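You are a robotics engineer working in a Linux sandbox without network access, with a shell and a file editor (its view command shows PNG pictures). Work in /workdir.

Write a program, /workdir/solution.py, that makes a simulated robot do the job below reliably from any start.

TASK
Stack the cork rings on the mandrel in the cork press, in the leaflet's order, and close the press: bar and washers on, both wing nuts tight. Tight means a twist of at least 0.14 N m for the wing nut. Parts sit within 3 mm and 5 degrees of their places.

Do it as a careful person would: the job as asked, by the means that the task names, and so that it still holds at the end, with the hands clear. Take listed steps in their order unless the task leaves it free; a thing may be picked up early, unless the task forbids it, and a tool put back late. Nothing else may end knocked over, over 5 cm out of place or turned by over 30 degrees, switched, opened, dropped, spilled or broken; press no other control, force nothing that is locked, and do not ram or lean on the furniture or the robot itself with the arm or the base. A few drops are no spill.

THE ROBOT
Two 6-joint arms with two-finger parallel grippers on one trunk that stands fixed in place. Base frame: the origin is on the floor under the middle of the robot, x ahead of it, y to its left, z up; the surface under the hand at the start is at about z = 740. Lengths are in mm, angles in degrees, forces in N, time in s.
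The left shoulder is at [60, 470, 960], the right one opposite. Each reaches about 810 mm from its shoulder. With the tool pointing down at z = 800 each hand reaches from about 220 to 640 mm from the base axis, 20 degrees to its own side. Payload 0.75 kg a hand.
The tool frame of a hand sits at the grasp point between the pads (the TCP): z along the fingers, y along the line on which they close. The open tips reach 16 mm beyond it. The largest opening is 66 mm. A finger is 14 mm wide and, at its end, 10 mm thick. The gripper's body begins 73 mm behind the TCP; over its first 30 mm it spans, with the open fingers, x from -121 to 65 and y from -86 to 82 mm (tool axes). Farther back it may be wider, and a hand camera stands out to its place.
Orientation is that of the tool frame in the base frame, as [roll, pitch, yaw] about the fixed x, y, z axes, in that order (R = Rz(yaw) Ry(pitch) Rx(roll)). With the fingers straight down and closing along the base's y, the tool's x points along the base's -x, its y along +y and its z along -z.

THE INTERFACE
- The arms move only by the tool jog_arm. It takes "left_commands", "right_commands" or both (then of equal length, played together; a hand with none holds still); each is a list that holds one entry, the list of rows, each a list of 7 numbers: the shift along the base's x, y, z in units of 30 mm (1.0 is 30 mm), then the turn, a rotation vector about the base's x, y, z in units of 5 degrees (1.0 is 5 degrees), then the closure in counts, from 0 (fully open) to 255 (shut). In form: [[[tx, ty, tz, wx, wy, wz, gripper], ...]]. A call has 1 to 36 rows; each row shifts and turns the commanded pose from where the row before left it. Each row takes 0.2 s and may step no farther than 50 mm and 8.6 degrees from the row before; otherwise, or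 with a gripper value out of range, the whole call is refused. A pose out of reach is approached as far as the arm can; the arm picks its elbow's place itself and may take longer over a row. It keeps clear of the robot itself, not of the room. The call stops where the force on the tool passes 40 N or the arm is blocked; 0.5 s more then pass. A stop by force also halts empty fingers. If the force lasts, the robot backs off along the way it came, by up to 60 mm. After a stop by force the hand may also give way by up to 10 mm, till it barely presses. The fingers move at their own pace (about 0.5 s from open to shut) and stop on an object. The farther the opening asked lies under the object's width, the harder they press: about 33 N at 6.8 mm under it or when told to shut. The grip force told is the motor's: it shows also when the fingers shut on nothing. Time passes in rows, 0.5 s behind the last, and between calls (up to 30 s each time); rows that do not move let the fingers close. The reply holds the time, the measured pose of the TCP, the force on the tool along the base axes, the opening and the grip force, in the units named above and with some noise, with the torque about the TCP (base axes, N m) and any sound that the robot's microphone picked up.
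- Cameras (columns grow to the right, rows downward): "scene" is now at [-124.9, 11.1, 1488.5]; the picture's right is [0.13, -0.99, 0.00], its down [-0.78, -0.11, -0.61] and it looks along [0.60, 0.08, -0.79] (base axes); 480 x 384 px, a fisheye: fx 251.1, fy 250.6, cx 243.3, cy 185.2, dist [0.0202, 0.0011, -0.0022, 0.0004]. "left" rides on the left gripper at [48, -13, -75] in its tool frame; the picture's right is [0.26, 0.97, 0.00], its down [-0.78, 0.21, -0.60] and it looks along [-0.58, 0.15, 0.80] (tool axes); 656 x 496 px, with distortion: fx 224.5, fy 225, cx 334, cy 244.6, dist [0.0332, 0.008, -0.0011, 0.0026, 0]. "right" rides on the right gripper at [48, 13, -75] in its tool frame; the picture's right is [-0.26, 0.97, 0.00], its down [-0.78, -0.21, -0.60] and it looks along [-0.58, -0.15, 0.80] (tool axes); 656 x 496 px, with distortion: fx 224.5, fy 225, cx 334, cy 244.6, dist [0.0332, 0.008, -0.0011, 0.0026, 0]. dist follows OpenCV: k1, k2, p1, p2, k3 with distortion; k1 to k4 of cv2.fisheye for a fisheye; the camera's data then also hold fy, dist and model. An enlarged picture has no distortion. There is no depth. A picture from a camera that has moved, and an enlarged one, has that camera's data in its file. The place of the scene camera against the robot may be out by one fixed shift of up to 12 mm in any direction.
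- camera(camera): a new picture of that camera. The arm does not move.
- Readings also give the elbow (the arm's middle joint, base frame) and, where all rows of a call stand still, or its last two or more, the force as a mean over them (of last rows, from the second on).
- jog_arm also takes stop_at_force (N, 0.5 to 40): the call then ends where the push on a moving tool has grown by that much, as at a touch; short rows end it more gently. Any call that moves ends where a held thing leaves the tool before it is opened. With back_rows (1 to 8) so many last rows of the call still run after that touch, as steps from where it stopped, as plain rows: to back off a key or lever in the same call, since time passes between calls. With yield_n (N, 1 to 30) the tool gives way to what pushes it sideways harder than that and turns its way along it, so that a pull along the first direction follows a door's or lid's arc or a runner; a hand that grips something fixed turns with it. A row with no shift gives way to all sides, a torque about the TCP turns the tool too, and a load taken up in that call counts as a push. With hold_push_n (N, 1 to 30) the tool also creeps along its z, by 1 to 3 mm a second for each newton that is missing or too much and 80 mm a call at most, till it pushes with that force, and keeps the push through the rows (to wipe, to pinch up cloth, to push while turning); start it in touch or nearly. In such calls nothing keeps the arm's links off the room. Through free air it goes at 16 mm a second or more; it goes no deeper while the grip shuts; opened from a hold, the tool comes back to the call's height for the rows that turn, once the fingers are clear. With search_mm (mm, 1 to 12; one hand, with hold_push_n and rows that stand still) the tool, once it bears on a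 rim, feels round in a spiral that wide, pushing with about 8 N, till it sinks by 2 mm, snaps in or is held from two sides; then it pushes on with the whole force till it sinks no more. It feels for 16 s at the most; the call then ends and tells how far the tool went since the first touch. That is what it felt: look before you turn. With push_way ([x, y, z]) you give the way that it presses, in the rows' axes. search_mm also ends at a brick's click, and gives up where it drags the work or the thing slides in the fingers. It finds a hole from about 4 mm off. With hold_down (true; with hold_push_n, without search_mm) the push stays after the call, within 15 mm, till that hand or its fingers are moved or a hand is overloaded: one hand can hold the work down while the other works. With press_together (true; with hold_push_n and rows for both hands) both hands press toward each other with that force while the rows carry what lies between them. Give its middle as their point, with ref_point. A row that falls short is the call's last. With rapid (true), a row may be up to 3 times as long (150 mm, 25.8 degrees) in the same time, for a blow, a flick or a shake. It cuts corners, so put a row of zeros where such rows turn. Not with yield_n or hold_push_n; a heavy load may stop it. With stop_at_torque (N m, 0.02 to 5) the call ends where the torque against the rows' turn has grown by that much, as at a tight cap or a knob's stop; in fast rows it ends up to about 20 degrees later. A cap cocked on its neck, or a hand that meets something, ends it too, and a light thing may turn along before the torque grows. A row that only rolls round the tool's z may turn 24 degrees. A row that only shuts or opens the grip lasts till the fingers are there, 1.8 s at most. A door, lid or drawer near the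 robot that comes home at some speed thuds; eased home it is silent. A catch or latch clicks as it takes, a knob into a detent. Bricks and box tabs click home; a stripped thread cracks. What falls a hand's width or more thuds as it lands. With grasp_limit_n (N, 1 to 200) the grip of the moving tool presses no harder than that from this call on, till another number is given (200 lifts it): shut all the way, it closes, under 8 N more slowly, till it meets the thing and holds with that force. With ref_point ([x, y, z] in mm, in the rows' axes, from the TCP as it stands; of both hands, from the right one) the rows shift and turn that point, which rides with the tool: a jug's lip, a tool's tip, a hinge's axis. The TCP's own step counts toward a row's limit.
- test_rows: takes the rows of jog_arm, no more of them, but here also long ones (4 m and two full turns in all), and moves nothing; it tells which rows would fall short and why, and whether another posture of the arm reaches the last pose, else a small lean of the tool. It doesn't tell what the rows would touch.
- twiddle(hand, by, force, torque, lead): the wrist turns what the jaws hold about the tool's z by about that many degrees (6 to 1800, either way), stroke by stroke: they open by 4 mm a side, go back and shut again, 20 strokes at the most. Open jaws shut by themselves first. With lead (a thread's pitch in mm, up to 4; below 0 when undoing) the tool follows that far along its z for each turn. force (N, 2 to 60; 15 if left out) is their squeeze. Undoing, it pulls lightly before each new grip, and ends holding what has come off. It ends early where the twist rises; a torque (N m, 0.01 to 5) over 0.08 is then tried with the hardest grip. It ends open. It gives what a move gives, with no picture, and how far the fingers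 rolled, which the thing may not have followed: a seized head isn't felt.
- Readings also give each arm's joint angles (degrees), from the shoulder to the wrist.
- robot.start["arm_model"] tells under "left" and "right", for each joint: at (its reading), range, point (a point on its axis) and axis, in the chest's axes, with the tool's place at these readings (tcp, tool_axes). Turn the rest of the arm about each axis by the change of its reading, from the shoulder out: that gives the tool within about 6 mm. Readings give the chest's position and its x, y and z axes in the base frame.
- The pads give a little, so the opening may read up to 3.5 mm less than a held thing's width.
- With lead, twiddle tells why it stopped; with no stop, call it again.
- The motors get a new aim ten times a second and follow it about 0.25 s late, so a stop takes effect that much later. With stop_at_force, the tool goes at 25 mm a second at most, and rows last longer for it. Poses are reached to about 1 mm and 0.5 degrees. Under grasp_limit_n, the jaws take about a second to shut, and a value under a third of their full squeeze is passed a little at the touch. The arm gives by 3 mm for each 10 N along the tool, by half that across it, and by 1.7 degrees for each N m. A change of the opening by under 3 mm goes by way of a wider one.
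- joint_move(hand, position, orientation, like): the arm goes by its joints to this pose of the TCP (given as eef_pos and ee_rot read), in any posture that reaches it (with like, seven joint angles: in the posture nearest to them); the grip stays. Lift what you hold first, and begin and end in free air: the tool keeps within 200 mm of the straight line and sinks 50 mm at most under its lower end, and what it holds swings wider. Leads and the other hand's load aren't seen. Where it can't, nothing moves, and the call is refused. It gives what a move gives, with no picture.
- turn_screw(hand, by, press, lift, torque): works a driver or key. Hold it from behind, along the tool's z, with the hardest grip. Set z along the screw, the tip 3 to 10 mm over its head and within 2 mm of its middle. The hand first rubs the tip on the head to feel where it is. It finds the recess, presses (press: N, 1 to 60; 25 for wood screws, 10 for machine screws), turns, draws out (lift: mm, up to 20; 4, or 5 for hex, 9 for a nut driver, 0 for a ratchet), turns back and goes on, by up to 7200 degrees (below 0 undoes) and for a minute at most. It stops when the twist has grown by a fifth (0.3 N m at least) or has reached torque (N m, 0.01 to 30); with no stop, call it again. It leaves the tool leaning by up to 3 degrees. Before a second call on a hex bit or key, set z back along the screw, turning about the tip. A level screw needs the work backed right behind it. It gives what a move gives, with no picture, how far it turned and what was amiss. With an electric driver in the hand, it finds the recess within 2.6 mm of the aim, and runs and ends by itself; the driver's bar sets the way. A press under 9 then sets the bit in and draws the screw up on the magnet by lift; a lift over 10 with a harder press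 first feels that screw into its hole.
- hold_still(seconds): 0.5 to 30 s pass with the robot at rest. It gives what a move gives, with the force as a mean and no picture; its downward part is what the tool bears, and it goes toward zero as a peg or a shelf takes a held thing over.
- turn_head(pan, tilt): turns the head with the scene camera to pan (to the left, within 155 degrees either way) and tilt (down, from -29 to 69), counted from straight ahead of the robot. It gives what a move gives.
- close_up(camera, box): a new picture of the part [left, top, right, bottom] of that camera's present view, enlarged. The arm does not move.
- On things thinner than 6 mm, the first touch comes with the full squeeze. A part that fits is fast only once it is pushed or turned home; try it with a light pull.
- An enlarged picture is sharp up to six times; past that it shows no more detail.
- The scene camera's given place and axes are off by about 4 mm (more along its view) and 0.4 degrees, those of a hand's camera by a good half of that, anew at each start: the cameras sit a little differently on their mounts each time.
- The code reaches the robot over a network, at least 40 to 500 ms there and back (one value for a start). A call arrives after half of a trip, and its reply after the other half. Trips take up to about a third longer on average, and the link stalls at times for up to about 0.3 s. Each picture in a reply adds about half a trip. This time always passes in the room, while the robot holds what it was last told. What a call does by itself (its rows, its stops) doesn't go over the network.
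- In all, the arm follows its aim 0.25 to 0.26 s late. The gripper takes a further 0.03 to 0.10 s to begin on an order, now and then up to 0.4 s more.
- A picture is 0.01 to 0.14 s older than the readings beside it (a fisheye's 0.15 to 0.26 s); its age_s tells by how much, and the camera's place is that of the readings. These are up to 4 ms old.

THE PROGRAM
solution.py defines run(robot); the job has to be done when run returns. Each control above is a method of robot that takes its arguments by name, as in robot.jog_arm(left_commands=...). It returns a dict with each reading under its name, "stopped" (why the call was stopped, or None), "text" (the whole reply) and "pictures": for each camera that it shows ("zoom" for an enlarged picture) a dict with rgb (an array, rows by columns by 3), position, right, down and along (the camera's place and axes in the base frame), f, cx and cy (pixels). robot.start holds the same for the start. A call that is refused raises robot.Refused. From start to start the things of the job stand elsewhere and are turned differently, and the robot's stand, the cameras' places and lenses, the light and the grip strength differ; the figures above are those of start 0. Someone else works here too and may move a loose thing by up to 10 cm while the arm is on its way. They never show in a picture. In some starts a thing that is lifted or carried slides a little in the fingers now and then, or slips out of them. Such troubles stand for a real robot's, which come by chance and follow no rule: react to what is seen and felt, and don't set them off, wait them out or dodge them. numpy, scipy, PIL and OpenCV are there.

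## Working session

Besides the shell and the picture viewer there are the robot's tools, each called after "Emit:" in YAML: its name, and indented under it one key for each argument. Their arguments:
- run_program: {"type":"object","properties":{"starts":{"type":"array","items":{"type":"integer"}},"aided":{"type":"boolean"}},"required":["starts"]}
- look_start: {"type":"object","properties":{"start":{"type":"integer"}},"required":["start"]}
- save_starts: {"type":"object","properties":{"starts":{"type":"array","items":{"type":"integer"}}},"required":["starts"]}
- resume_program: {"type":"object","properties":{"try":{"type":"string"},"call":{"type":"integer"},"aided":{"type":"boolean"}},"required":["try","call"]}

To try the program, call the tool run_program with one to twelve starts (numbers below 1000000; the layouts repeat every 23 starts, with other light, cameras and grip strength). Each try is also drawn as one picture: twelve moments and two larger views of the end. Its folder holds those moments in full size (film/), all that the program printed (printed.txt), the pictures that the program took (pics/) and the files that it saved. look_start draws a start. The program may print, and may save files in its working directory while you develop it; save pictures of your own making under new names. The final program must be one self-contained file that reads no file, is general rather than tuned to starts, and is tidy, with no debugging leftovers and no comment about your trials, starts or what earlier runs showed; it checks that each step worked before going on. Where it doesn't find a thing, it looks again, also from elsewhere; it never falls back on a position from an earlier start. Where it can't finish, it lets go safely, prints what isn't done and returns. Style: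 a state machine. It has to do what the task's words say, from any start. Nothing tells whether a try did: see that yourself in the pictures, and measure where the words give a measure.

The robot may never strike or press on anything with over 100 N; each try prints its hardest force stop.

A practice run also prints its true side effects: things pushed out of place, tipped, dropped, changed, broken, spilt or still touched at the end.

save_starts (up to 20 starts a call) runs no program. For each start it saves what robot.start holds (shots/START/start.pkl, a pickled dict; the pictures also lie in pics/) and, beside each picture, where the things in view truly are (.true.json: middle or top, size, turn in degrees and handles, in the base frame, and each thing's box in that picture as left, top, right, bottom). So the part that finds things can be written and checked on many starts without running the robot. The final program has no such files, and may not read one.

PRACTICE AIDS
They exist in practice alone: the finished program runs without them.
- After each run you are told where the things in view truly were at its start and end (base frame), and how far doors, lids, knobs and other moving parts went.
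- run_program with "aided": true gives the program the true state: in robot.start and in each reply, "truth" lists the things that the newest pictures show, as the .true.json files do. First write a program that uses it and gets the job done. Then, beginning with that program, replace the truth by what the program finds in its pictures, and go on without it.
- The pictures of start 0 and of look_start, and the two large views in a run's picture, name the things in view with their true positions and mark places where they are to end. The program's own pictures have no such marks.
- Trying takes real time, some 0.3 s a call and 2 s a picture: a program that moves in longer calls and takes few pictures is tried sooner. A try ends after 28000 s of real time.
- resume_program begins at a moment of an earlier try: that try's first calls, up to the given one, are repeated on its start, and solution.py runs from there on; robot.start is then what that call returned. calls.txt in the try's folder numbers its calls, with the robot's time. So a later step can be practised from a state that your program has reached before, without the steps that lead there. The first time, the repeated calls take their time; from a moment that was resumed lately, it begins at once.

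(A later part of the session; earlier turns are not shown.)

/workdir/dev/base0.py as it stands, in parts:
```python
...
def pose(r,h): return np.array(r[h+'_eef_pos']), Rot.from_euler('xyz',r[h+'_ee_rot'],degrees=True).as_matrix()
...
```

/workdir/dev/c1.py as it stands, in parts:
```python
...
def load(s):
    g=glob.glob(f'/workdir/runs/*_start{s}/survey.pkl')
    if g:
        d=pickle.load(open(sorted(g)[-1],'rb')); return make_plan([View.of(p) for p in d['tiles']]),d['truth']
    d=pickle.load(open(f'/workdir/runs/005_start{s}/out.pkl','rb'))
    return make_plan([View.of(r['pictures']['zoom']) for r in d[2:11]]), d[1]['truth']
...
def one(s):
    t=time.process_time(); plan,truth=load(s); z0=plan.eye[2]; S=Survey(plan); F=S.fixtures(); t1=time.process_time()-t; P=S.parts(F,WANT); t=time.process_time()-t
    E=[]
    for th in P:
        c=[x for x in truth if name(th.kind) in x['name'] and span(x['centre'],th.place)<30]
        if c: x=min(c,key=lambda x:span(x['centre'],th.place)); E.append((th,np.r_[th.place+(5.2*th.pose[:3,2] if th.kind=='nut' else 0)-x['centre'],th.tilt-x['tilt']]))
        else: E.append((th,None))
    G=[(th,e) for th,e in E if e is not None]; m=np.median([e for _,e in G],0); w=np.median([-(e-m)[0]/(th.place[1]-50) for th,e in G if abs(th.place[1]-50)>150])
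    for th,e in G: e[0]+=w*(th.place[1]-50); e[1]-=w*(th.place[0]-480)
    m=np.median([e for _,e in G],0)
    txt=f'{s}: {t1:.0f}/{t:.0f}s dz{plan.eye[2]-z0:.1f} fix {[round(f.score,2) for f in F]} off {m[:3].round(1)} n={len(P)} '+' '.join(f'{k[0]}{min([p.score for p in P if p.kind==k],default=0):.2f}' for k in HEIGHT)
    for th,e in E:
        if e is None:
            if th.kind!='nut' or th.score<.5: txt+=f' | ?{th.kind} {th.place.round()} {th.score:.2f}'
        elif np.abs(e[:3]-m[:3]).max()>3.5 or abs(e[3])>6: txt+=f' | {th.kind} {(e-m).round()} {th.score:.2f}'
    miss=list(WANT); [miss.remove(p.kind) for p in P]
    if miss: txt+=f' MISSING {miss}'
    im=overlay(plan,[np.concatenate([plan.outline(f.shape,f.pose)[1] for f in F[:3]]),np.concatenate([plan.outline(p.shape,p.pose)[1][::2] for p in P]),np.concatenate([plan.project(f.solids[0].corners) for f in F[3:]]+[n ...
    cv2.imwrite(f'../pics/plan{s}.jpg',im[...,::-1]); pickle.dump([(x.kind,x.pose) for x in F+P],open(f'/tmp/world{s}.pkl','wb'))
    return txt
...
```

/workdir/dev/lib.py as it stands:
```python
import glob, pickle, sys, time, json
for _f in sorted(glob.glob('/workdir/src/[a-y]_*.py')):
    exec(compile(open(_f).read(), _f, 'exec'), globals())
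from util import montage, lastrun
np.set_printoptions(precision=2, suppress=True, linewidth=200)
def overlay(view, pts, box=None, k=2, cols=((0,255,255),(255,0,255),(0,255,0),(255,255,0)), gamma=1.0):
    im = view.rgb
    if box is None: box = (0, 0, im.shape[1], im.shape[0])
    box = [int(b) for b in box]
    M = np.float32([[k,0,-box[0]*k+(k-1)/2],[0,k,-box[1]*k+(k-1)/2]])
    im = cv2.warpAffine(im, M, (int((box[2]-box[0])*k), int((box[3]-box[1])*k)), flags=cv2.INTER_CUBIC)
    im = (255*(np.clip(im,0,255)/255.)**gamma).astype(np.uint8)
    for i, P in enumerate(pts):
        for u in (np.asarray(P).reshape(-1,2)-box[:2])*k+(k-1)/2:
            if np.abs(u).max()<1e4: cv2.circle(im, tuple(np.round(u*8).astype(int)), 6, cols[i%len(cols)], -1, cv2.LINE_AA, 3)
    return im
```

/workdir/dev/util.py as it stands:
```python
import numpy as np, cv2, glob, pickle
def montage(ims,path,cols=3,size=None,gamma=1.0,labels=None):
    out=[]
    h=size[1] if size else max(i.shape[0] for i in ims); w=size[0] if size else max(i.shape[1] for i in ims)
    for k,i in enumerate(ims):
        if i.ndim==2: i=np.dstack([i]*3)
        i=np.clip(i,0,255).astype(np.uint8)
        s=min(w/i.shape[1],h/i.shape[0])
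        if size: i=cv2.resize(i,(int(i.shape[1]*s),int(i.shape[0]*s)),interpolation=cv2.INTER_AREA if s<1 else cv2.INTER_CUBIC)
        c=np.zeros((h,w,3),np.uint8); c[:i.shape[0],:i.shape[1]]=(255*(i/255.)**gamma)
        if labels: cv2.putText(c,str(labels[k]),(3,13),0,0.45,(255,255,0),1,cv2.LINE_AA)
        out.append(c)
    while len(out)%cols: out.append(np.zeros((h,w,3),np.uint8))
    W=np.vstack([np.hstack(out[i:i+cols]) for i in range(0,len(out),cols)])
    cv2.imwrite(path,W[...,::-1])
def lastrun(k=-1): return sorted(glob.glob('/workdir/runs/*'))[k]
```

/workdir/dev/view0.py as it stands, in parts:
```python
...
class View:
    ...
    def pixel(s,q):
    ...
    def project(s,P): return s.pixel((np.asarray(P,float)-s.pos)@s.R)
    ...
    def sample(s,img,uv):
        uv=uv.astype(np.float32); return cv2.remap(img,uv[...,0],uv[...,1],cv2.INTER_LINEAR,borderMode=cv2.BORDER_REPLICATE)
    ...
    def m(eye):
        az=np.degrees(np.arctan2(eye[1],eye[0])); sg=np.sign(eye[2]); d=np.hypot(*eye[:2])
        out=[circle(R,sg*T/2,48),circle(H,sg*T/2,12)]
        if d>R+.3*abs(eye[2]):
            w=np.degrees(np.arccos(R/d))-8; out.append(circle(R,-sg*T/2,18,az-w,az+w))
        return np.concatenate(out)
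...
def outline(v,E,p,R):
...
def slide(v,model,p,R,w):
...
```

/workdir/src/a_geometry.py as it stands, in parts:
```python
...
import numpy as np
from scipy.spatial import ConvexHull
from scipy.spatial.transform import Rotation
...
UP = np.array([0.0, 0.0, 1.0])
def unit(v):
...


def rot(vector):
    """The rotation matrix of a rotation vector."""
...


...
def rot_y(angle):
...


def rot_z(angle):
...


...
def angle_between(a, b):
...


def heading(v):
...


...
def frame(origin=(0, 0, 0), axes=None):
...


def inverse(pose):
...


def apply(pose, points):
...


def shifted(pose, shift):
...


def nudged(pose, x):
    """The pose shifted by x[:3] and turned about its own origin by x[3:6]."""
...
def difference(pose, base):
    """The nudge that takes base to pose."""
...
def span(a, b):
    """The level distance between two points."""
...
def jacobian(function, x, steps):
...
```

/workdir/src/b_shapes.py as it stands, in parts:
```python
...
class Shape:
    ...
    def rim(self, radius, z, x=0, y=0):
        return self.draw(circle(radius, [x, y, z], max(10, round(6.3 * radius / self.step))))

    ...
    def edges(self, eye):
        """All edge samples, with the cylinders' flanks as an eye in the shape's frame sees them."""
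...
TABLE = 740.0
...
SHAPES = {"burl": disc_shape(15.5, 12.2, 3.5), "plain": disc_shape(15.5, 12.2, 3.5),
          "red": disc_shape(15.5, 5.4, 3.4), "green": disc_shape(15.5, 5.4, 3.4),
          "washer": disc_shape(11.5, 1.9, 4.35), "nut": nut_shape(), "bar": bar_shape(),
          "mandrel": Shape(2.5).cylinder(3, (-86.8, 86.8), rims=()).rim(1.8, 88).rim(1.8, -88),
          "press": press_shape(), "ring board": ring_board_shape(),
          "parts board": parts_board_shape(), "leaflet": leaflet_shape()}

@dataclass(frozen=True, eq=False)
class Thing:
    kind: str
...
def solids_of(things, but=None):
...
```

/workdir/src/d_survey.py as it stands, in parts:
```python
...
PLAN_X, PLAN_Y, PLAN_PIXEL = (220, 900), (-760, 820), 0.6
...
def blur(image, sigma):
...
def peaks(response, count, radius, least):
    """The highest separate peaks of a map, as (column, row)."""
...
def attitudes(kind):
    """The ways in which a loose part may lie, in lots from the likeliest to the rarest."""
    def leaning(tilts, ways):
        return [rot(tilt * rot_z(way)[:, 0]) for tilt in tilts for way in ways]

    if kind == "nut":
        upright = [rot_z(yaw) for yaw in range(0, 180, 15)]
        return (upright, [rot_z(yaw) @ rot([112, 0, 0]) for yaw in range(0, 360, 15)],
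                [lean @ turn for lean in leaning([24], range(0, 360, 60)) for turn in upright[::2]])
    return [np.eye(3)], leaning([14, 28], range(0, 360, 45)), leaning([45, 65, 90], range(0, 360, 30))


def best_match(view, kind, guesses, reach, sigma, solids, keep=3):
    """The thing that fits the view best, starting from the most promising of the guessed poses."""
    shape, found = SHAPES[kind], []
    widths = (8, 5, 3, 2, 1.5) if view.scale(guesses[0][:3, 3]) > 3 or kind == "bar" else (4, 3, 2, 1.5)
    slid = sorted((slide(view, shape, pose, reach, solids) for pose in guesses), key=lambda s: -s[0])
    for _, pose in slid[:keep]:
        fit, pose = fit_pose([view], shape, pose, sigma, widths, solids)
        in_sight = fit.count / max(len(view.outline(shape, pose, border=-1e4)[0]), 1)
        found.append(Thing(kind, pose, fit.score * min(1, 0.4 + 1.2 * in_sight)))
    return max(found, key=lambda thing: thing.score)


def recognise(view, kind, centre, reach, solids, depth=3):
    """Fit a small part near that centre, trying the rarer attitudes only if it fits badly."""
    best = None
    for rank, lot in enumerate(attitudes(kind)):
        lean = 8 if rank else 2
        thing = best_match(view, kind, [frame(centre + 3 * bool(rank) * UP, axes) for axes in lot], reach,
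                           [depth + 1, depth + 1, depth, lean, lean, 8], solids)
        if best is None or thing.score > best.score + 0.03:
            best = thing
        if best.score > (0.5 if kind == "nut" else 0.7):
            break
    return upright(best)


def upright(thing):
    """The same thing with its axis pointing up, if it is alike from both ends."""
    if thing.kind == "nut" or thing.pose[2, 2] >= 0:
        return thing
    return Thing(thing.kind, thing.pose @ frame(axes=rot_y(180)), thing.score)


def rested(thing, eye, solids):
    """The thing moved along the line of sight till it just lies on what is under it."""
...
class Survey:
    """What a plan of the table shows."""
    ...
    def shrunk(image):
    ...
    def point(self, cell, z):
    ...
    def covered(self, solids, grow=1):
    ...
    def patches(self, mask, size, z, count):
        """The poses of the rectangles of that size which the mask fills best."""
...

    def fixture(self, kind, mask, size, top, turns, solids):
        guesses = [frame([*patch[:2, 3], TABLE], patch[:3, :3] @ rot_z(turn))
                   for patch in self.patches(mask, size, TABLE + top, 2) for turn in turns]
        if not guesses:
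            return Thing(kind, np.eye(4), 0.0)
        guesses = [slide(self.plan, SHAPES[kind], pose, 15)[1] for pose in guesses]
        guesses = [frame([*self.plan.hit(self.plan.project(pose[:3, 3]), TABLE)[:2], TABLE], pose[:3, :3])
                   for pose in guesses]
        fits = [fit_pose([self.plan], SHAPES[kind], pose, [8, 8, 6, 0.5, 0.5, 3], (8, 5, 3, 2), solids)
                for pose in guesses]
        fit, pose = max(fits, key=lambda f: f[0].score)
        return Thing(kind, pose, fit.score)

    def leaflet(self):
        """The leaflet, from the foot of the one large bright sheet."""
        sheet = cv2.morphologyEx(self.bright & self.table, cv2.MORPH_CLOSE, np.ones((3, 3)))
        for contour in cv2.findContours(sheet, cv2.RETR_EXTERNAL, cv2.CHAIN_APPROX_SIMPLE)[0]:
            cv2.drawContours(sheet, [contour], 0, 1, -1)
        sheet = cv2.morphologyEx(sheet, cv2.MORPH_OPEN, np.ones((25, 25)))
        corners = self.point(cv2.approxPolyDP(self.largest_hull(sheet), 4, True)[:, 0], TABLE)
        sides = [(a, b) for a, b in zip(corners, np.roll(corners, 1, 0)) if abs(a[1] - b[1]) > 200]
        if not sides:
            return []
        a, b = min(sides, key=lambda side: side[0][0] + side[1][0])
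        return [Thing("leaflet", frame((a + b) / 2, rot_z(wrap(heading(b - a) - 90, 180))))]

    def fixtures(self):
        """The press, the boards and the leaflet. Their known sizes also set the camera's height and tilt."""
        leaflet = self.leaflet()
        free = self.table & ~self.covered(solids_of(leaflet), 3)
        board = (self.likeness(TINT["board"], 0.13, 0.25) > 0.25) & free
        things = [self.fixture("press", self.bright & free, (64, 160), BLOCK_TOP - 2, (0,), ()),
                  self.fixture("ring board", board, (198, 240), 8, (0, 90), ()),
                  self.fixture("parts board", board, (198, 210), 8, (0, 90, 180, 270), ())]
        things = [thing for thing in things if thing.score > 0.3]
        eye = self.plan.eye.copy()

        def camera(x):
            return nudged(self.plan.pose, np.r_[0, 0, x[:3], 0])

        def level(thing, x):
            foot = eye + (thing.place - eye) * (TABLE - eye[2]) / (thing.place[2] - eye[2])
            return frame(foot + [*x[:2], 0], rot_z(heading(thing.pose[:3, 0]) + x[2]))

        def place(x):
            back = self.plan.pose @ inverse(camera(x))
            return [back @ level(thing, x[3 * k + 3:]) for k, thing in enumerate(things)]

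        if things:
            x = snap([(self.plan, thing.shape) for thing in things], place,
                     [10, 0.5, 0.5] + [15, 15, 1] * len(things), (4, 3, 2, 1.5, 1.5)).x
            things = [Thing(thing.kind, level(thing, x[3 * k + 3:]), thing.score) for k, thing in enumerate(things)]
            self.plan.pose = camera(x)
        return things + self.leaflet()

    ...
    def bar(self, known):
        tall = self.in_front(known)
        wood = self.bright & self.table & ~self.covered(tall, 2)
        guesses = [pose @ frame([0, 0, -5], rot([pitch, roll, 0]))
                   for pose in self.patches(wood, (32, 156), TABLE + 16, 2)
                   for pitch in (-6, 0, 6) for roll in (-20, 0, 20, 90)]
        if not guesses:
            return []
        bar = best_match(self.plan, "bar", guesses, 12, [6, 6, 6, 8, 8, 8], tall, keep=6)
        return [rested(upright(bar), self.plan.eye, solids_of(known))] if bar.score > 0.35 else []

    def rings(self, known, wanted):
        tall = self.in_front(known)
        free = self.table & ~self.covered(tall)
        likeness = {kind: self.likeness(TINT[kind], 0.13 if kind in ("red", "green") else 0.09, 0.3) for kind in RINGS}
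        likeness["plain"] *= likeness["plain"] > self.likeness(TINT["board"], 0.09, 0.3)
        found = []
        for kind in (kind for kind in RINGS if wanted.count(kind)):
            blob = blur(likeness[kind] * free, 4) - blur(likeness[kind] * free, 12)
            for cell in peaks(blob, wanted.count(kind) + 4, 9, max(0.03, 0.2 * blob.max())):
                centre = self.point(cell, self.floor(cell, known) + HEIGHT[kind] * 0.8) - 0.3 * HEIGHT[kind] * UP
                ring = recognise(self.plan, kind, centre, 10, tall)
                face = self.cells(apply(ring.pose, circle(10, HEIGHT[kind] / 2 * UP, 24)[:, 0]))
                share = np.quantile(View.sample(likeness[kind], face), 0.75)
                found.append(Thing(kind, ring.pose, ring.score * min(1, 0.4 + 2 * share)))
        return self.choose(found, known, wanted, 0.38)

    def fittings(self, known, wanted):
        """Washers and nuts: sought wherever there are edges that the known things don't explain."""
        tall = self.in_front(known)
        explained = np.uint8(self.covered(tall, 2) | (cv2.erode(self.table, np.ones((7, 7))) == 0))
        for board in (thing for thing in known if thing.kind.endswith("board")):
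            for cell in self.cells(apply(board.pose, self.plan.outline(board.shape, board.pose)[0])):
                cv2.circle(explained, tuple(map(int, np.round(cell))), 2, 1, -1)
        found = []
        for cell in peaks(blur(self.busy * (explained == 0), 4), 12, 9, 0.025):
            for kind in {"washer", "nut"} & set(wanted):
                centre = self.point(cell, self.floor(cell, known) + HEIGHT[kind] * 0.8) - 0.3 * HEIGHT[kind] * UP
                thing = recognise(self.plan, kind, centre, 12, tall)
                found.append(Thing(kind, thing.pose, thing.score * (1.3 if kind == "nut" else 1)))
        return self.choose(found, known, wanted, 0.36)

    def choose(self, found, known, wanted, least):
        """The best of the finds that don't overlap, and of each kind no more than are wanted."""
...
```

```bash
cd /workdir/dev; cat > c3.py <<'E'
from c1 import *
I=[]
for s,k,c in ((6,'bar',None),(3,'bar',None),(9,'bar',None),(7,'nut',(333,-148,745)),(11,'washer',(570,170,745)),(0,'washer',(470,-150,750)),(2,'ring board',None),(9,'plain',(480,20,750))):
    plan,truth=load(s); S=Survey(plan); F=S.fixtures(); W=[Thing(*x) for x in pickle.load(open(f'/tmp/world{s}.pkl','rb'))]
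    t=[w for w in W if w.kind==k][0]; u=plan.project(t.place if c is None else c); r=150 if k=='bar' else 230 if 'board' in k else 70
    I.append(overlay(plan,[np.concatenate([plan.outline(w.shape,w.pose)[1][::2] for w in W if w.kind!='leaflet'])],(u[0]-r,u[1]-r,u[0]+r,u[1]+r),210/r))
    if k=='bar': print(t.pose[:3].round(2).tolist(),[x for x in truth if 'bar' in x['name']])
montage(I,'../pics/a.png',4)
E
python3 c3.py
```

```text
[[0.66, -0.71, -0.23, 547.63], [0.69, 0.7, -0.19, -329.69], [0.3, -0.04, 0.95, 729.27]] [{'name': 'press bar', 'centre': [511.0, -320.0, 755.0], 'size': [156.0, 30.0, 14.0], 'yaw': 135.0, 'tilt': 0, 'foot_top_z': [748.0, 762.0]}]
[[0.47, -0.87, 0.13, 513.96], [0.87, 0.48, 0.07, -462.47], [-0.13, 0.08, 0.99, 755.18]] [{'name': 'press bar', 'centre': [523.0, -463.0, 747.0], 'size': [156.0, 30.0, 14.0], 'yaw': -28.0, 'tilt': 0, 'foot_top_z': [740.0, 754.0]}]
[[0.38, -0.92, 0.05, 404.28], [0.91, 0.38, 0.16, -363.4], [-0.16, -0.02, 0.99, 757.98]] [{'name': 'press bar', 'centre': [398.0, -368.0, 755.0], 'size': [156.0, 30.0, 14.0], 'yaw': 157.0, 'tilt': 0, 'foot_top_z': [748.0, 762.0]}]
```

View /workdir/pics/a.png

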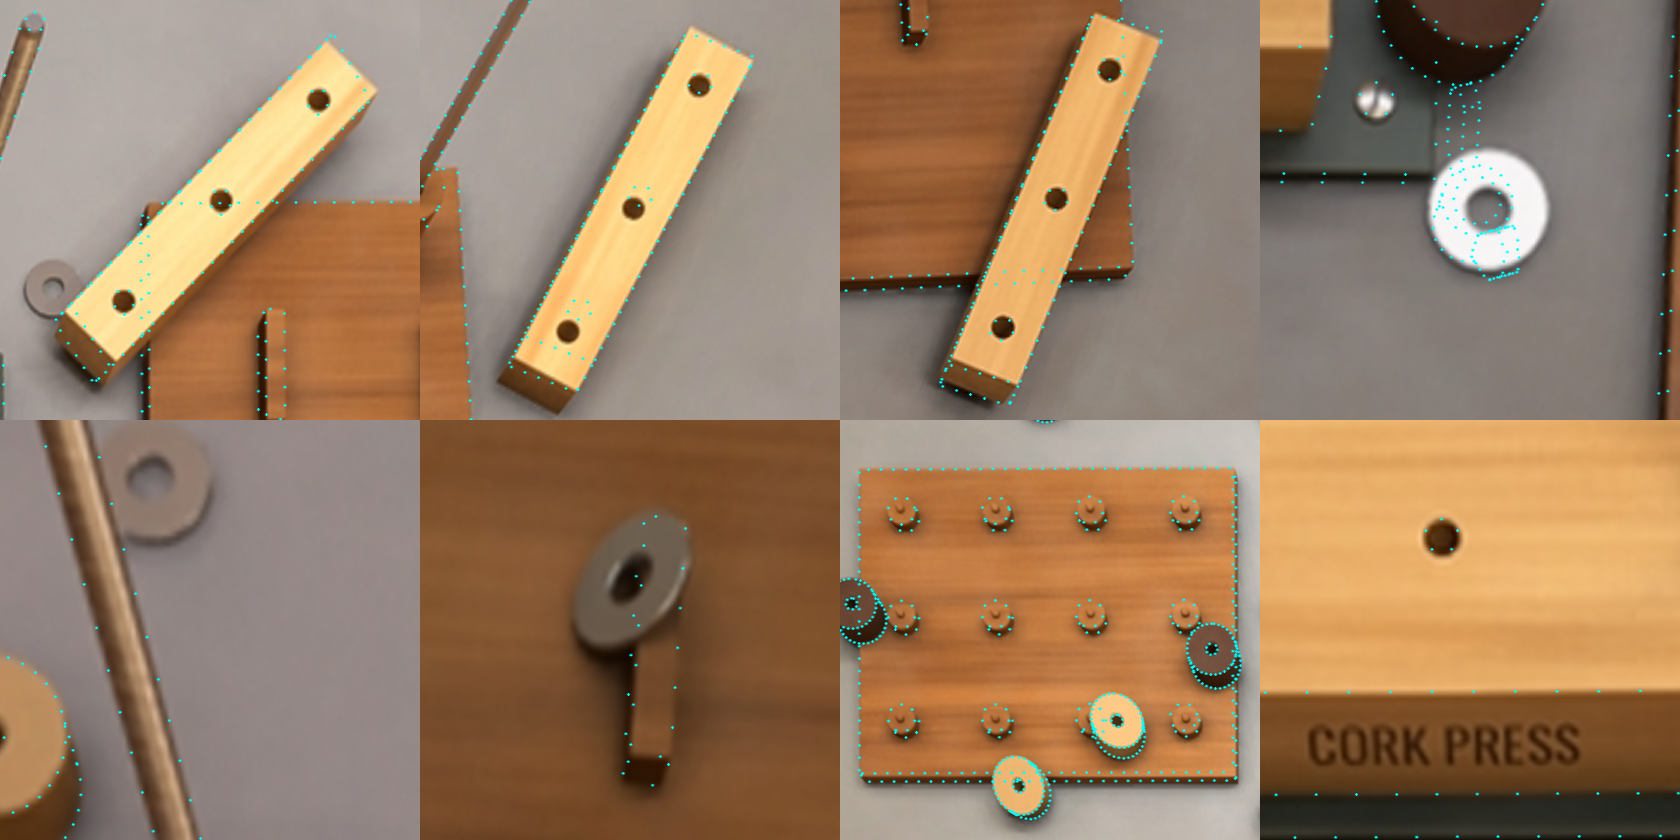

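```bash
cd /workdir/src && python3 - <<'E'
s=open('c_view.py').read()
s=s.replace('''    count: int               # the number of samples in sight
''','''    count: int               # the number of samples in sight
    evidence: float          # grows with the length of distinct edges explained
''')
s=s.replace("return Fit(x, 0.0, 0, np.zeros","return Fit(x, 0.0, 0, 0.0, np.zeros")
s=s.replace('''    return Fit(x, float(np.mean(worth * np.exp(-(miss / 0.8) ** 2))), len(miss), information)
''','''    met = worth * np.exp(-(miss / 0.8) ** 2)
    share = np.concatenate([distinctness(*seen[k][1:], items[k][1].step * items[k][0].scale(place(x)[k][:3, 3]))
                            for k in live])
    return Fit(x, met @ share / share.sum(), len(miss), (met - 0.25) @ share, information)
''')
s=s.replace('''@dataclass
class Fit''','''def distinctness(pixels, normals, spacing):
    """For each edge sample, one over the number of samples that fall on the same bit of edge."""
    a, b = KDTree(pixels).query_pairs(max(0.4 * spacing, 1.5), output_type="ndarray").T
    same = np.abs(((pixels[a] - pixels[b]) * normals[a]).sum(1)) < 2
    return 1 / (1 + np.bincount(np.r_[a[same], b[same]], minlength=len(pixels)))


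@dataclass
class Fit''')
open('c_view.py','w').write(s)
s=open('a_geometry.py').read().replace('import ConvexHull','import ConvexHull, KDTree'); open('a_geometry.py','w').write(s)
s=open('b_shapes.py').read().replace('max(10, round(6.3 * radius / self.step))','max(10, round(6.3 * radius / min(self.step, 2)))'); open('b_shapes.py','w').write(s)
s=open('d_survey.py').read()
a=s.index('def best_match'); b=s.index('def upright')
s=s[:a]+'''def best_match(view, kind, guesses, reach, sigma, solids, keep=3):
    """The thing that fits the view best, from the most promising of the guessed poses: (evidence, thing)."""
    shape, found = SHAPES[kind], []
    widths = (8, 5, 3, 2, 1.5) if view.scale(guesses[0][:3, 3]) * shape.step > 4 else (4, 3, 2, 1.5)
    slid = sorted((slide(view, shape, pose, reach, solids) for pose in guesses), key=lambda s: -s[0])
    for _, pose in slid[:keep]:
        fit, pose = fit_pose([view], shape, pose, sigma, widths, solids)
        trust = 0.4 + 1.2 * fit.count / max(len(view.outline(shape, pose, border=-1e4)[0]), 1)
        if kind == "washer":
            trust = min(trust, 0.3 + 2 * abs(unit(pose[:3, 3] - view.eye) @ pose[:3, 2]))
        found.append((fit.evidence, Thing(kind, pose, fit.score * min(1, trust))))
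    return max(found, key=lambda f: f[0])


def recognise(view, kind, centre, reach, solids, depth=3):
    """Fit a small part near that centre, trying the rarer attitudes only if it fits badly."""
    evidence, best = -np.inf, None
    for rank, lot in enumerate(attitudes(kind)):
        lean = 8 if rank else 2
        match = best_match(view, kind, [frame(centre + 3 * bool(rank) * UP, axes) for axes in lot], reach,
                           [depth + 1, depth + 1, depth, lean, lean, 8], solids)
        if match[0] > evidence + 0.05 * abs(match[0]):
            evidence, best = match
        if best.score > (0.55 if kind == "nut" else 0.7):
            break
    return upright(best)


'''+s[b:]
s=s.replace('''    return [np.eye(3)], leaning([14, 28], range(0, 360, 45)), leaning([45, 65, 90], range(0, 360, 30))
''','''    if kind == "washer":
        return [np.eye(3)], leaning([15, 28, 40], range(0, 360, 40))
    return [np.eye(3)], leaning([14, 28], range(0, 360, 45)), leaning([45], range(0, 360, 40)) + leaning([90], range(0, 180, 20))
''')
a=s.index('    def fixture(self'); b=s.index('    def leaflet')
s=s[:a]+'''    def farther(self, pose, distance):
        return shifted(pose, distance * unit(pose[:3, 3] - self.plan.eye))

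    def fixture(self, kind, mask, size, top, turns):
        guesses = [patch @ frame(-top * UP, rot_z(turn))
                   for patch in self.patches(mask, size, TABLE + top, 2) for turn in turns]
        thing = Thing(kind, np.eye(4), 0.0)
        for keep in (4, 3)[:len(guesses)]:
            thing = best_match(self.plan, kind, guesses, 15, [8, 8, 6, 0.5, 0.5, 3], (), keep)[1]
            guesses = [self.farther(thing.pose, distance) for distance in (-14, -7, 0, 7, 14)]
        return thing

'''+s[b:]
s=s.replace('(0,), ()),','(0,)),').replace('(0, 90), ()),','(0, 90)),').replace('(0, 90, 180, 270), ())]','(0, 90, 180, 270))]')
a=s.index('        guesses = [pose @ frame([0, 0, -5]'); b=s.index('        return [rested(upright(bar)')
s=s[:a]+'''        finds = []
        for patch in self.patches(wood, (32, 156), TABLE + 16, 2):
            for lean, tilts in ((1, [(0, 0)]), (6, [(p, r) for p in (-7, 0, 7) for r in (-20, 0, 20, 90)])):
                guesses = [self.farther(patch @ frame([0, 0, -5], rot([*tilt, yaw])), distance)
                           for tilt in tilts for yaw in (-2, 0, 2) for distance in (-5, 5)]
                evidence, bar = best_match(self.plan, "bar", guesses, 12, [5, 5, 4, lean, lean, 4], tall, 2 + lean)
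                finds.append((evidence * (1.05 if lean == 1 else 1), bar))
        if not finds:
            return []
        bar = max(finds, key=lambda f: f[0])[1]
'''+s[b:]
s=s.replace('''        for cell in peaks(blur(self.busy * (explained == 0), 4), 12, 9, 0.025):
            for kind in {"washer", "nut"} & set(wanted):
''','''        for cell in peaks(blur(self.busy * (explained == 0), 4), 12, 9, 0.025):
            sure = [thing.kind for thing in self.choose(found, (), wanted, 0.7)]
            for kind in (kind for kind in ("washer", "nut") if sure.count(kind) < wanted.count(kind)):
''')
s=s.replace('''                ring = recognise(self.plan, kind''','''                if len(self.choose(found, (), [kind] * wanted.count(kind), 0.6)) == wanted.count(kind):
                    break
                ring = recognise(self.plan, kind''')
s=s.replace('''                thing = recognise(self.plan, kind, centre, 12, tall)
                found.append(Thing(kind, thing.pose, thing.score * (1.3 if kind == "nut" else 1)))
''','''                thing = recognise(self.plan, kind, centre, 12, tall)
                found.append(Thing(kind, thing.pose, thing.score * (1.25 if kind == "nut" else 1)))
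                if found[-1].score > 0.7:
                    break
''')
open('d_survey.py','w').write(s)
E
cd ../dev; export OMP_NUM_THREADS=1 OPENBLAS_NUM_THREADS=1; time python3 c1.py
```

```text
0: 6/23s dz-10.1 fix [np.float64(0.81), np.float64(0.7), np.float64(0.68), 1.0] off [-2.1  0.3  0.5] n=16 b0.67 p0.57 r0.70 g0.81 w0.00 n0.63 b0.89 m0.89 MISSING ['washer', 'washer']
1: 6/12s dz0.7 fix [np.float64(0.78), np.float64(0.67), np.float64(0.81), 1.0] off [ 3.1 -5.   0.6] n=18 b0.70 p0.70 r0.80 g0.82 w0.52 n0.73 b0.81 m0.92
2: 6/14s dz-9.7 fix [np.float64(0.8), np.float64(0.58), np.float64(0.76), 1.0] off [1.  4.3 0.7] n=16 b0.61 p0.70 r0.66 g0.69 w0.00 n0.72 b0.81 m0.90 MISSING ['washer', 'washer']
3: 6/17s dz-3.9 fix [np.float64(0.78), np.float64(0.71), np.float64(0.8), 1.0] off [-6.3  0.1  0.7] n=18 b0.81 p0.72 r0.70 g0.76 w0.73 n0.65 b0.74 m0.91 | bar [-2. -1.  1.  5.] 0.74 | red [-4. -1.  4. -3.] 0.70
4: 6/11s dz-6.1 fix [np.float64(0.77), np.float64(0.67), np.float64(0.76), 1.0] off [ 2.  -4.9  0.6] n=18 b0.68 p0.65 r0.80 g0.78 w0.75 n0.71 b0.84 m0.90
5: 6/22s dz2.2 fix [np.float64(0.78), np.float64(0.71), np.float64(0.73), 1.0] off [2.  0.8 0.8] n=17 b0.69 p0.73 r0.77 g0.79 w0.80 n0.60 b0.88 m0.90 MISSING ['washer']
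6: 6/13s dz-1.1 fix [np.float64(0.79), np.float64(0.72), np.float64(0.71), 1.0] off [9.5 0.1 0.1] n=17 b0.73 p0.70 r0.71 g0.77 w0.70 n0.84 b0.83 m0.91 | ?washer [ 529. -533.  741.] 0.70 MISSING ['washer']
7: 6/19s dz2.4 fix [np.float64(0.76), np.float64(0.72), np.float64(0.83), 1.0] off [ 5.1 -5.7  0.5] n=18 b0.69 p0.66 r0.67 g0.78 w0.71 n0.41 b0.86 m0.85 | ?nut [619. 179. 748.] 0.41
8: 7/23s dz-3.3 fix [np.float64(0.82), np.float64(0.62), np.float64(0.7), 1.0] off [-2.6  0.8  0.7] n=17 b0.69 p0.64 r0.76 g0.75 w0.64 n0.62 b0.68 m0.90 MISSING ['washer']
9: 6/14s dz0.8 fix [np.float64(0.8), np.float64(0.7), np.float64(0.75), 1.0] off [6.7 5.8 0.7] n=17 b0.71 p0.75 r0.84 g0.72 w0.78 n0.75 b0.76 m0.91 | bar [-2. -1.  2.  7.] 0.76 | plain [-4. -1.  4. -1.] 0.75 | ?burl [648. 450. 746.] 0.71 MISSING ['washer']
10: 7/13s dz-3.3 fix [np.float64(0.82), np.float64(0.73), np.float64(0.77), 1.0] off [-1.5 -0.1  0.5] n=17 b0.73 p0.73 r0.83 g0.73 w0.77 n0.77 b0.86 m0.92 MISSING ['washer']
11: 7/24s dz-4.4 fix [np.float64(0.77), np.float64(0.55), np.float64(0.66), 1.0] off [-2.1 -0.   0.7] n=17 b0.63 p0.69 r0.68 g0.78 w0.68 n0.57 b0.79 m0.85 MISSING ['washer']
real	1m53.600s
user	3m24.803s
sys	0m4.690s
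```

```bash
cd /workdir/src && python3 - <<'E'
s=open('d_survey.py').read()
s=s.replace('''        found = []
        for cell in peaks(blur(self.busy * (explained == 0), 4), 12, 9, 0.025):
''','''        x, y = np.meshgrid(*[np.arange(-23, 24) * PLAN_PIXEL] * 2)
        rims = sum(np.exp(-((np.hypot(x, y) - radius) / 0.7) ** 2) for radius in (4.35, 11.5))
        rounds = sum(cv2.filter2D(self.plan.grain[..., k], -1, np.float32(wave(2 * np.arctan2(y, x)) * rims / rims.sum()))
                     for k, wave in enumerate((np.cos, np.sin)))
        rounds = self.shrunk(cv2.dilate(rounds, np.ones((3, 3)))) * ~self.covered(solids_of(known), 0, FIXTURES)
        cells = peaks(rounds, 6, 9, 0.08) + peaks(blur(self.busy * (explained == 0), 4), 12, 9, 0.012)
        found = []
        for cell in cells:
            if any(thing.score > 0.6 and span(self.point(cell, thing.place[2]), thing.place) < 18 for thing in found):
                continue
''').replace("~self.covered(solids_of(known), 0, FIXTURES)","self.table * ~self.covered(solids_of(t for t in known if t.kind in HEIGHT or t.kind == 'leaflet'))")
open('d_survey.py','w').write(s)
s=open('../dev/c1.py').read()
s=s.replace("[round(f.score,2) for f in F]","np.round([f.score for f in F],2)").replace("""txt+=f' MISSING {miss}'""","""txt+=f' MISSING {miss} '+str([(x['centre'],x['tilt']) for x in truth if not any(span(x['centre'],p.place)<20 for p in P)])""")
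open('../dev/c1.py','w').write(s)
E
cd ../dev; export OMP_NUM_THREADS=1 OPENBLAS_NUM_THREADS=1; time python3 c1.py | cut -c1-8,60-
```

```text
0: 7/35s0.7] n=18 b0.67 p0.57 r0.70 g0.81 w0.38 n0.63 b0.89 m0.89 | ?washer [398. 201. 758.] 0.38
1: 7/22s6] n=18 b0.70 p0.70 r0.80 g0.82 w0.52 n0.72 b0.81 m0.92
2: 8/24s n=18 b0.61 p0.70 r0.66 g0.69 w0.65 n0.72 b0.81 m0.90
3: 7/22s.7] n=18 b0.81 p0.72 r0.70 g0.76 w0.76 n0.65 b0.74 m0.91 | bar [-2. -1.  1.  5.] 0.74 | red [-4. -1.  4. -3.] 0.70
4: 7/18s.6] n=18 b0.68 p0.65 r0.80 g0.78 w0.74 n0.71 b0.84 m0.90
5: 8/34sn=18 b0.69 p0.73 r0.77 g0.79 w0.37 n0.60 b0.88 m0.90 | ?washer [470. 301. 758.] 0.37
6: 8/24s n=18 b0.73 p0.70 r0.71 g0.77 w0.67 n0.84 b0.83 m0.91 | ?washer [ 529. -533.  741.] 0.70
7: 8/25s5] n=18 b0.69 p0.66 r0.67 g0.78 w0.71 n0.41 b0.86 m0.85 | ?nut [619. 179. 748.] 0.41
8: 9/31s.7] n=17 b0.69 p0.64 r0.76 g0.75 w0.64 n0.62 b0.68 m0.90 MISSING ['washer'] [([479.0, 123.0, 741.0], 0)]
9: 7/23sn=18 b0.71 p0.75 r0.84 g0.72 w0.38 n0.75 b0.76 m0.91 | bar [-2. -1.  2.  7.] 0.76 | plain [-4. -1.  4. -1.] 0.75 | ?burl [648. 450. 746.] 0.71 | ?washer [558. 272. 758.] 0.38
10: 7/150.5] n=18 b0.73 p0.73 r0.83 g0.73 w0.72 n0.77 b0.86 m0.92 | ?washer [ 519. -435.  741.] 0.72
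11: 6/290.7] n=18 b0.63 p0.69 r0.68 g0.78 w0.62 n0.57 b0.79 m0.85 | ?washer [603. 182. 741.] 0.62
real	2m50.065s
user	5m0.373s
sys	0m5.173s
```

```bash
cd /workdir/src && cat > e_kinematics.py <<'E'
# ---------------------------------------------------------------------------------------------
# The arm's kinematics, and how its true pose differs from its readings.
# ---------------------------------------------------------------------------------------------

SIDES = {"left": 1, "right": -1}
UPPER_ARM, FOREARM, HAND = np.array([59.55, 0, 300]), 300.0, 199.7
JOINT_LOW, JOINT_HIGH = np.array([-100, -95, 8, -120, 12, -168]), np.array([100, 66, 170, 120, 118, 168])


def shoulder(side):
    return np.array([60.0, 470.0 * SIDES[side], 960.0])


def links(side, q):
    """The frames of the upper arm, the forearm and the tool at the joint angles q."""
    upper = frame(shoulder(side), rot_z(q[0]) @ rot_y(q[1]))
    fore = upper @ frame(UPPER_ARM, rot_y(q[2]) @ rot_z(q[3]))
    return upper, fore, fore @ frame(FOREARM * UP, rot_y(q[4]) @ rot_z(q[5])) @ frame(HAND * UP)


def forward(side, q):
    return links(side, q)[2]


def solve(side, pose):
    """The joint angles for a tool pose; the arm stretched toward it if it is out of reach."""
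    wrist = pose[:3, 3] - HAND * pose[:3, 2] - shoulder(side)
    a, d = np.linalg.norm(UPPER_ARM), np.linalg.norm(wrist)
    lean = angle_between(wrist, UP)
    inner, outer = (np.degrees(np.arccos(np.clip((u * u + d * d - v * v) / (2 * u * d), -1, 1)))
                    for u, v in ((a, FOREARM), (FOREARM, a)))
    pitch = lean - inner - angle_between(UPPER_ARM, UP)
    hand = (rot_z(heading(wrist)) @ rot_y(lean + outer)).T @ pose[:3, :3]
    return np.array([heading(wrist), pitch, lean + outer - pitch, heading(hand[:, 2]),
                     angle_between(hand[:, 2], UP), heading([-hand[2, 0], hand[2, 1]])])


def strain(q):
    """What a posture costs: near zero when it is easy, infinite beyond the joints' ranges."""
    slack = np.minimum(q - JOINT_LOW, JOINT_HIGH - q)
    if slack.min() < 0 or q[2] < 25:
        return np.inf
    return (np.exp(-slack / 8).sum() + 2 * np.exp((25 - q[2]) / 12) + (q[3] / 110) ** 2 + (q[5] / 220) ** 2)


def pointing(azimuth, tilt):
    """Tool axes that point down and, by tilt, toward the azimuth, with the hand's camera trailing."""
    return rot_z(azimuth) @ rot_y(180 - tilt)


class Calibration:
    """A Kalman filter for where one hand and its camera truly are, given the arm's readings."""

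    OFFSET, SAG, BASE, MOUNT, LOCAL = (slice(6 * k, 6 * k + 6) for k in range(5))
    SPREAD = np.array([3, 3, 3, 3, 3, 3, 0.01, 0.6, 0.8, 2, 2, 2, 12, 12, 8, 0.2, 0.2, 0.01,
                       2, 2, 2, 0.3, 0.3, 0.3, 0.6, 0.6, 0.6, 0.15, 0.15, 0.15])
    PICTURE_NOISE = np.diag([0.4, 0.4, 0.4, 0.1, 0.1, 0.1]) ** 2

    def __init__(self, side, mount):
        self.side, self.mount = side, mount
        self.x, self.covariance = np.zeros(30), np.diag(self.SPREAD ** 2)
        self.posture = np.zeros(6)

    def weight_torques(self, q):
        upper, fore, tool = links(self.side, q)
        wrist = apply(fore, FOREARM * UP)
        pitch_axis = (tool[:3, :3] @ rot_z(-q[5]))[:, 1]
        joints = [(upper[:3, 3], upper[:3, 1]), (fore[:3, 3], upper[:3, 1]),
                  (wrist, fore[:3, 2]), (wrist, pitch_axis), (wrist, tool[:3, 2])]
        masses = [(apply(tool, [-20, 0, -110]), 0.7), ((fore[:3, 3] + wrist) / 2, 0.6),
                  (apply(upper, UPPER_ARM / 2), 0.8)]
        return np.array([0] + [sum(0.0098 * mass * (axis[1] * (place - point)[0] - axis[0] * (place - point)[1])
                                   for place, mass in masses[:count])
                               for (point, axis), count in zip(joints, (3, 2, 1, 1, 1))])

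    def tool(self, q, x=None):
        """The true tool pose at the joint readings q."""
        x = self.x if x is None else x
        pose = forward(self.side, q + x[self.OFFSET] + x[self.SAG] * self.weight_torques(q))
        base = frame(shoulder(self.side))
        return nudged(nudged(base, x[self.BASE]) @ inverse(base) @ pose, x[self.LOCAL] * self.kinship(q))

    def camera(self, q, x=None):
        x = self.x if x is None else x
        return self.tool(q, x) @ nudged(self.mount, x[self.MOUNT])

    def joints(self, pose):
        """The joint readings at which the tool truly has that pose."""
        q = solve(self.side, pose)
        for _ in range(4):
            q = solve(self.side, nudged(forward(self.side, q), difference(pose, self.tool(q))))
        return q

    def kinship(self, q):
        """How much of the small error that was last seen still holds at the posture q."""
        return np.exp(-np.sum(((q - self.posture) / 45) ** 2))

    def expect(self, q):
        """Move on to the posture q: the camera's slope by the parameters and its pose's covariance."""
        kept = np.ones(30)
        kept[self.LOCAL], self.posture = min(self.kinship(q), 0.97), q
        self.x = self.x * kept
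        self.covariance = self.covariance * np.outer(kept, kept) + np.diag((1 - kept ** 2) * self.SPREAD ** 2)
        camera = self.camera(q)
        slope = jacobian(lambda x: difference(self.camera(q, x), camera), self.x, np.full(30, 0.01))[1]
        return slope, slope @ self.covariance @ slope.T + self.PICTURE_NOISE

    def learn(self, slope, miss, noise):
        gain = self.covariance @ slope.T @ np.linalg.inv(slope @ self.covariance @ slope.T + noise)
        self.x = self.x + gain @ miss
        self.covariance = self.covariance - gain @ slope @ self.covariance

    def register(self, view, q, landmarks, solids):
        """Learn from a wide picture of known things; tells whether they were recognised."""
        slope, covariance = self.expect(q)
        view.pose = self.camera(q)
        fit, pose = find_camera(view, covariance, landmarks, solids)
        if fit is None:
            return False
        noise = np.linalg.inv(fit.information / 12 + 1e-4 * np.eye(6)) + self.PICTURE_NOISE
        miss = difference(pose, view.pose)
        if miss @ np.linalg.solve(covariance + noise, miss) > 60:
            return False
        self.learn(slope, miss, noise)
        view.pose = self.camera(q)
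        return True


def find_camera(view, covariance, landmarks, solids):
    """The camera pose, within that covariance, from which the landmarks meet the picture's edges."""
    seen = [(thing, view.outline(thing.shape, thing.pose, solids, border=25)) for thing in landmarks]
    seen = [(thing, outline) for thing, outline in seen if len(outline[0]) > 10]
    if not seen:
        return None, None
    points = np.concatenate([apply(thing.pose, outline[0]) for thing, outline in seen]) - view.eye
    a, b = np.concatenate([outline[2] for _, outline in seen]).T
    chance = np.random.default_rng(0)
    some = chance.permutation(len(points))[:300]
    points, twice = points[some], np.c_[a * a - b * b, 2 * a * b][some]
    root = np.linalg.cholesky(covariance).T
    doubt = np.radians(np.sqrt(np.trace(covariance[3:, 3:]))) * view.focal[0]
    trials, start = np.zeros((1, 6)), view.pose
    for blurring, spread, count in ((3, 1.2, 8000), (2, 3 / doubt, 3000), (1, 1.5 / doubt, 1500))[doubt < 4:]:
        if doubt > 1.5:
            spread = 1.2 if len(trials) == 1 else min(spread, 0.5)
            trials = trials[chance.integers(len(trials), size=count)] + spread * chance.normal(size=(count, 6)) @ root
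            axes = Rotation.from_rotvec(trials[:, 3:], degrees=True).as_matrix() @ start[:3, :3]
            grain = view.sample(blur(view.grain, blurring), view.pixel((points - trials[:, None, :3]) @ axes))
            trials = trials[np.argsort(-np.maximum((grain * twice).sum(2), 0).sum(1))[:40]]
    sigma, fits = 2 * np.sqrt(np.diag(covariance)), []
    for trial in trials[:30:10]:
        view.pose = nudged(start, trial)
        fit = snap([(view, thing.shape) for thing, _ in seen],
                   lambda x: [view.pose @ inverse(nudged(view.pose, x)) @ thing.pose for thing, _ in seen],
                   sigma, (4, 2.5, 1.5) if doubt > 4 else (2, 1.5), solids)
        fits.append((fit, nudged(view.pose, fit.x)))
    view.pose = start
    fit, pose = max(fits, key=lambda f: f[0].evidence)
    return (fit, pose) if fit.score > 0.33 and fit.count > 80 else (None, None)


E
cd ../dev; cat > d1.py <<'E'
from lib import *
def reading(r,h): return frame(r[h+'_eef_pos'],Rotation.from_euler('xyz',r[h+'_ee_rot'],degrees=True).as_matrix())
if __name__=='__main__':
  d=pickle.load(open('/workdir/runs/009_start4/out.pkl','rb'))
  M=[inverse(reading(e['r'],'right'))@View.of(e['wide']).pose for e in d]; print('mount scatter',np.std([difference(m,M[0]) for m in M],0),M[0][:3].round(3).tolist())
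  print('wide-zoom',np.std([View.of(e['wide']).eye-View.of(e['zoom']).eye for e in d],0))
  for s in (1,4):
    W=[Thing(*x) for x in pickle.load(open(f'/tmp/world{s}.pkl','rb'))]; L=pickle.load(open(f'../runs/007_start{s}/out.pkl','rb'))
    marks=[w for w in W if w.kind in FIXTURES[:3] or w.kind in RINGS and w.tilt<4]; sol=solids_of(W)
    for h in SIDES:
        E=[e for e in L if e['h']==h]; M=[inverse(reading(e['r'],h))@View.of(e['c']['pictures'][h]).pose for e in E]; mount=nudged(M[0],np.mean([difference(m,M[0]) for m in M],0))
        C=Calibration(h,mount); out=[]; t=time.time()
        for e in E:
            v=View.of(e['c']['pictures'][h]); q=solve(h,v.pose@inverse(mount)); before=C.tool(q); ok=C.register(v,q,marks,sol); dd=difference(C.tool(q),before)
            out.append('%.1f/%.1f'%(np.linalg.norm(dd[:3]),np.linalg.norm(dd[3:])) if ok else 'X')
        print(s,h,round((time.time()-t)/len(E),1),' '.join(out)); print('   ',C.x[:24].round(1))
E
export OMP_NUM_THREADS=1 OPENBLAS_NUM_THREADS=1; time python3 d1.py
```

```text
mount scatter [0.68 1.23 1.09 0.06 0.08 0.05] [[-0.256, -0.776, -0.576, 50.5], [0.967, -0.206, -0.153, 11.611], [-0.0, -0.596, 0.803, -73.264]]
wide-zoom [0.05 0.05 0.08]Traceback (most recent call last):
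  File "/workdir/dev/d1.py", line 14, in <module>
    v=View.of(e['c']['pictures'][h]); q=solve(h,v.pose@inverse(mount)); before=C.tool(q); ok=C.register(v,q,marks,sol); dd=difference(C.tool(q),before)
                                                                                             ~~~~~~~~~~^^^^^^^^^^^^^^^
  File "/workdir/src/e_kinematics.py", line 117, in register
    fit, pose = find_camera(view, covariance, landmarks, solids)
                ~~~~~~~~~~~^^^^^^^^^^^^^^^^^^^^^^^^^^^^^^^^^^^^^
  File "/workdir/src/e_kinematics.py", line 143, in find_camera
    for blurring, spread, count in ((3, 1.2, 8000), (2, 3 / doubt, 3000), (1, 1.5 / doubt, 1500))[doubt < 4:]:
                                   ~~~~~~~~~~~~~~~~~~~~~~~~~~~~~~~~~~~~~~~~~~~~~~~~~~~~~~~~~~~~~~^^^^^^^^^^^^
TypeError: slice indices must be integers or None or have an __index__ method

real	0m2.817s
user	0m1.392s
sys	0m0.370s
```

```bash
cd /workdir/dev; sed -i 's/1500))\[doubt < 4:\]/1500))[int(doubt < 4):]/' ../src/e_kinematics.py; export OMP_NUM_THREADS=1 OPENBLAS_NUM_THREADS=1; python3 -c "
from d1 import *
for h in SIDES:
    M=[]
    for s in range(23):
        r=pickle.load(open(f'../shots/{s}/start.pkl','rb')); M.append(inverse(reading(r,h))@View.of(r['pictures'][h]).pose)
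    D=np.array([difference(m,M[0]) for m in M]); print(h,np.mean([m[:3,3] for m in M],0),D.std(0))
print(r['text'][:1500])
"; time python3 d1.py
```

```text
left [ 47.63 -12.77 -75.44] [0.99 1.04 0.86 0.07 0.09 0.06]
right [ 47.3   12.38 -74.48] [1.52 1.18 0.73 0.07 0.09 0.07]
t: 0.0
left_eef_pos: [279.4, 79.1, 1099.4]
left_ee_rot: [179.4, -0.3, -180.0]
left_wrist_force: [0.6, 0.0, 0.3]
left_ft_torque: [0.03, 0.0, -0.03]
left_opening: 66.3
left_finger_force: 0.1
left_joint angles: [60.7, 20.8, 0.0, 53.8, 0.0, 106.1, 60.6]
left_elbow: [137.5, 327.9, 1218.5]
right_eef_pos: [361.1, -211.1, 1037.4]
right_ee_rot: [-179.6, -0.4, -179.9]
right_wrist_force: [1.5, 0.0, 0.3]
right_ft_torque: [-0.02, 0.01, 0.0]
right_opening: 66.1
right_finger_force: 0.0
right_joint angles: [40.7, 7.6, 0.0, 84.5, 0.0, 88.5, 40.5]
right_elbow: [134.9, -406.0, 1249.2]
chest position: [-0.3, 0.3, 959.9]
chest axes: [[1.0, 0.0, 0.0], [0.0, 1.0, 0.0], [0.0, 0.0, 1.0]]
head pan, tilt: [22.7, 58.1]
mount scatter [0.68 1.23 1.09 0.06 0.08 0.05] [[-0.256, -0.776, -0.576, 50.5], [0.967, -0.206, -0.153, 11.611], [-0.0, -0.596, 0.803, -73.264]]
wide-zoom [0.05 0.05 0.08]
1 left 0.9 3.6/6.8 1.1/0.3 1.6/0.2 2.8/0.2 2.8/0.2 0.3/0.1 0.4/0.2 0.9/0.1 0.2/0.1 0.7/0.1 2.7/0.2 1.0/0.1 0.8/0.1 0.9/0.2 2.3/0.2 0.6/0.1 0.5/0.1 0.6/0.0 0.6/0.2 0.5/0.1 0.9/0.1 0.6/0.1
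    [-1.4  0.6 -0.1  3.7 -1.1  3.2  0.  -0.  -0.1 -0.2 -0.3 -0.8 -1.7 -5.8 -0.   0.1 -0.2 -0.   3.6  0.3 -1.  -0.4 -0.1  0. ]
1 right 0.9 7.0/2.4 1.6/0.3 2.4/0.2 0.9/0.3 0.7/0.1 2.5/0.3 1.4/0.2 0.5/0.1 0.4/0.1 1.1/0.1 1.7/0.1 2.4/0.2 0.7/0.1 0.6/0.2 0.8/0.2 0.8/0.1 1.1/0.2 0.7/0.1 0.9/0.1 1.2/0.1 0.7/0.1 0.8/0.1
    [ 0.3 -0.1 -0.3 -1.4  1.7 -0.7  0.   0.  -0.   0.1 -0.6 -0.5  5.8 -3.4  1.4 -0.   0.3  0.  -0.6 -1.   1.3 -0.1  0.2  0. ]
4 left 1.0 4.2/6.0 2.6/0.9 3.6/0.4 1.5/0.1 0.9/0.1 1.2/0.4 0.5/0.1 0.6/0.2 0.6/0.2 0.5/0.2 0.4/0.1 0.5/0.0 0.9/0.1 0.5/0.1 3.1/0.2 1.4/0.1 0.3/0.1 0.7/0.2 1.0/0.1 0.2/0.1 0.6/0.2 1.0/0.2
    [ 0.9 -0.   0.3 -3.9  3.2 -1.7  0.   0.  -0.1  0.2 -0.1 -0.2 14.7  0.4  1.4 -0.3  0.3  0.  -0.9  0.1 -1.8 -0.2 -0.1 -0. ]
4 right 1.0 4.2/1.3 3.4/0.4 1.2/0.3 1.0/0.3 1.7/0.2 1.1/0.1 1.1/0.1 1.1/0.1 1.7/0.3 0.9/0.1 1.9/0.2 0.3/0.0 0.8/0.1 0.2/0.0 0.4/0.0 0.8/0.2 0.6/0.1 0.3/0.2 0.3/0.1 0.5/0.1 0.7/0.1 0.6/0.1
    [-0.5 -0.2  0.9  0.  -0.4  0.4  0.   0.  -0.3 -0.3 -0.2 -0.1 -3.2  0.7 -1.1 -0.1 -0.1 -0.  -0.5  0.7 -1.3 -0.1 -0.  -0. ]
real	1m26.159s
user	1m20.149s
sys	0m6.515s
```

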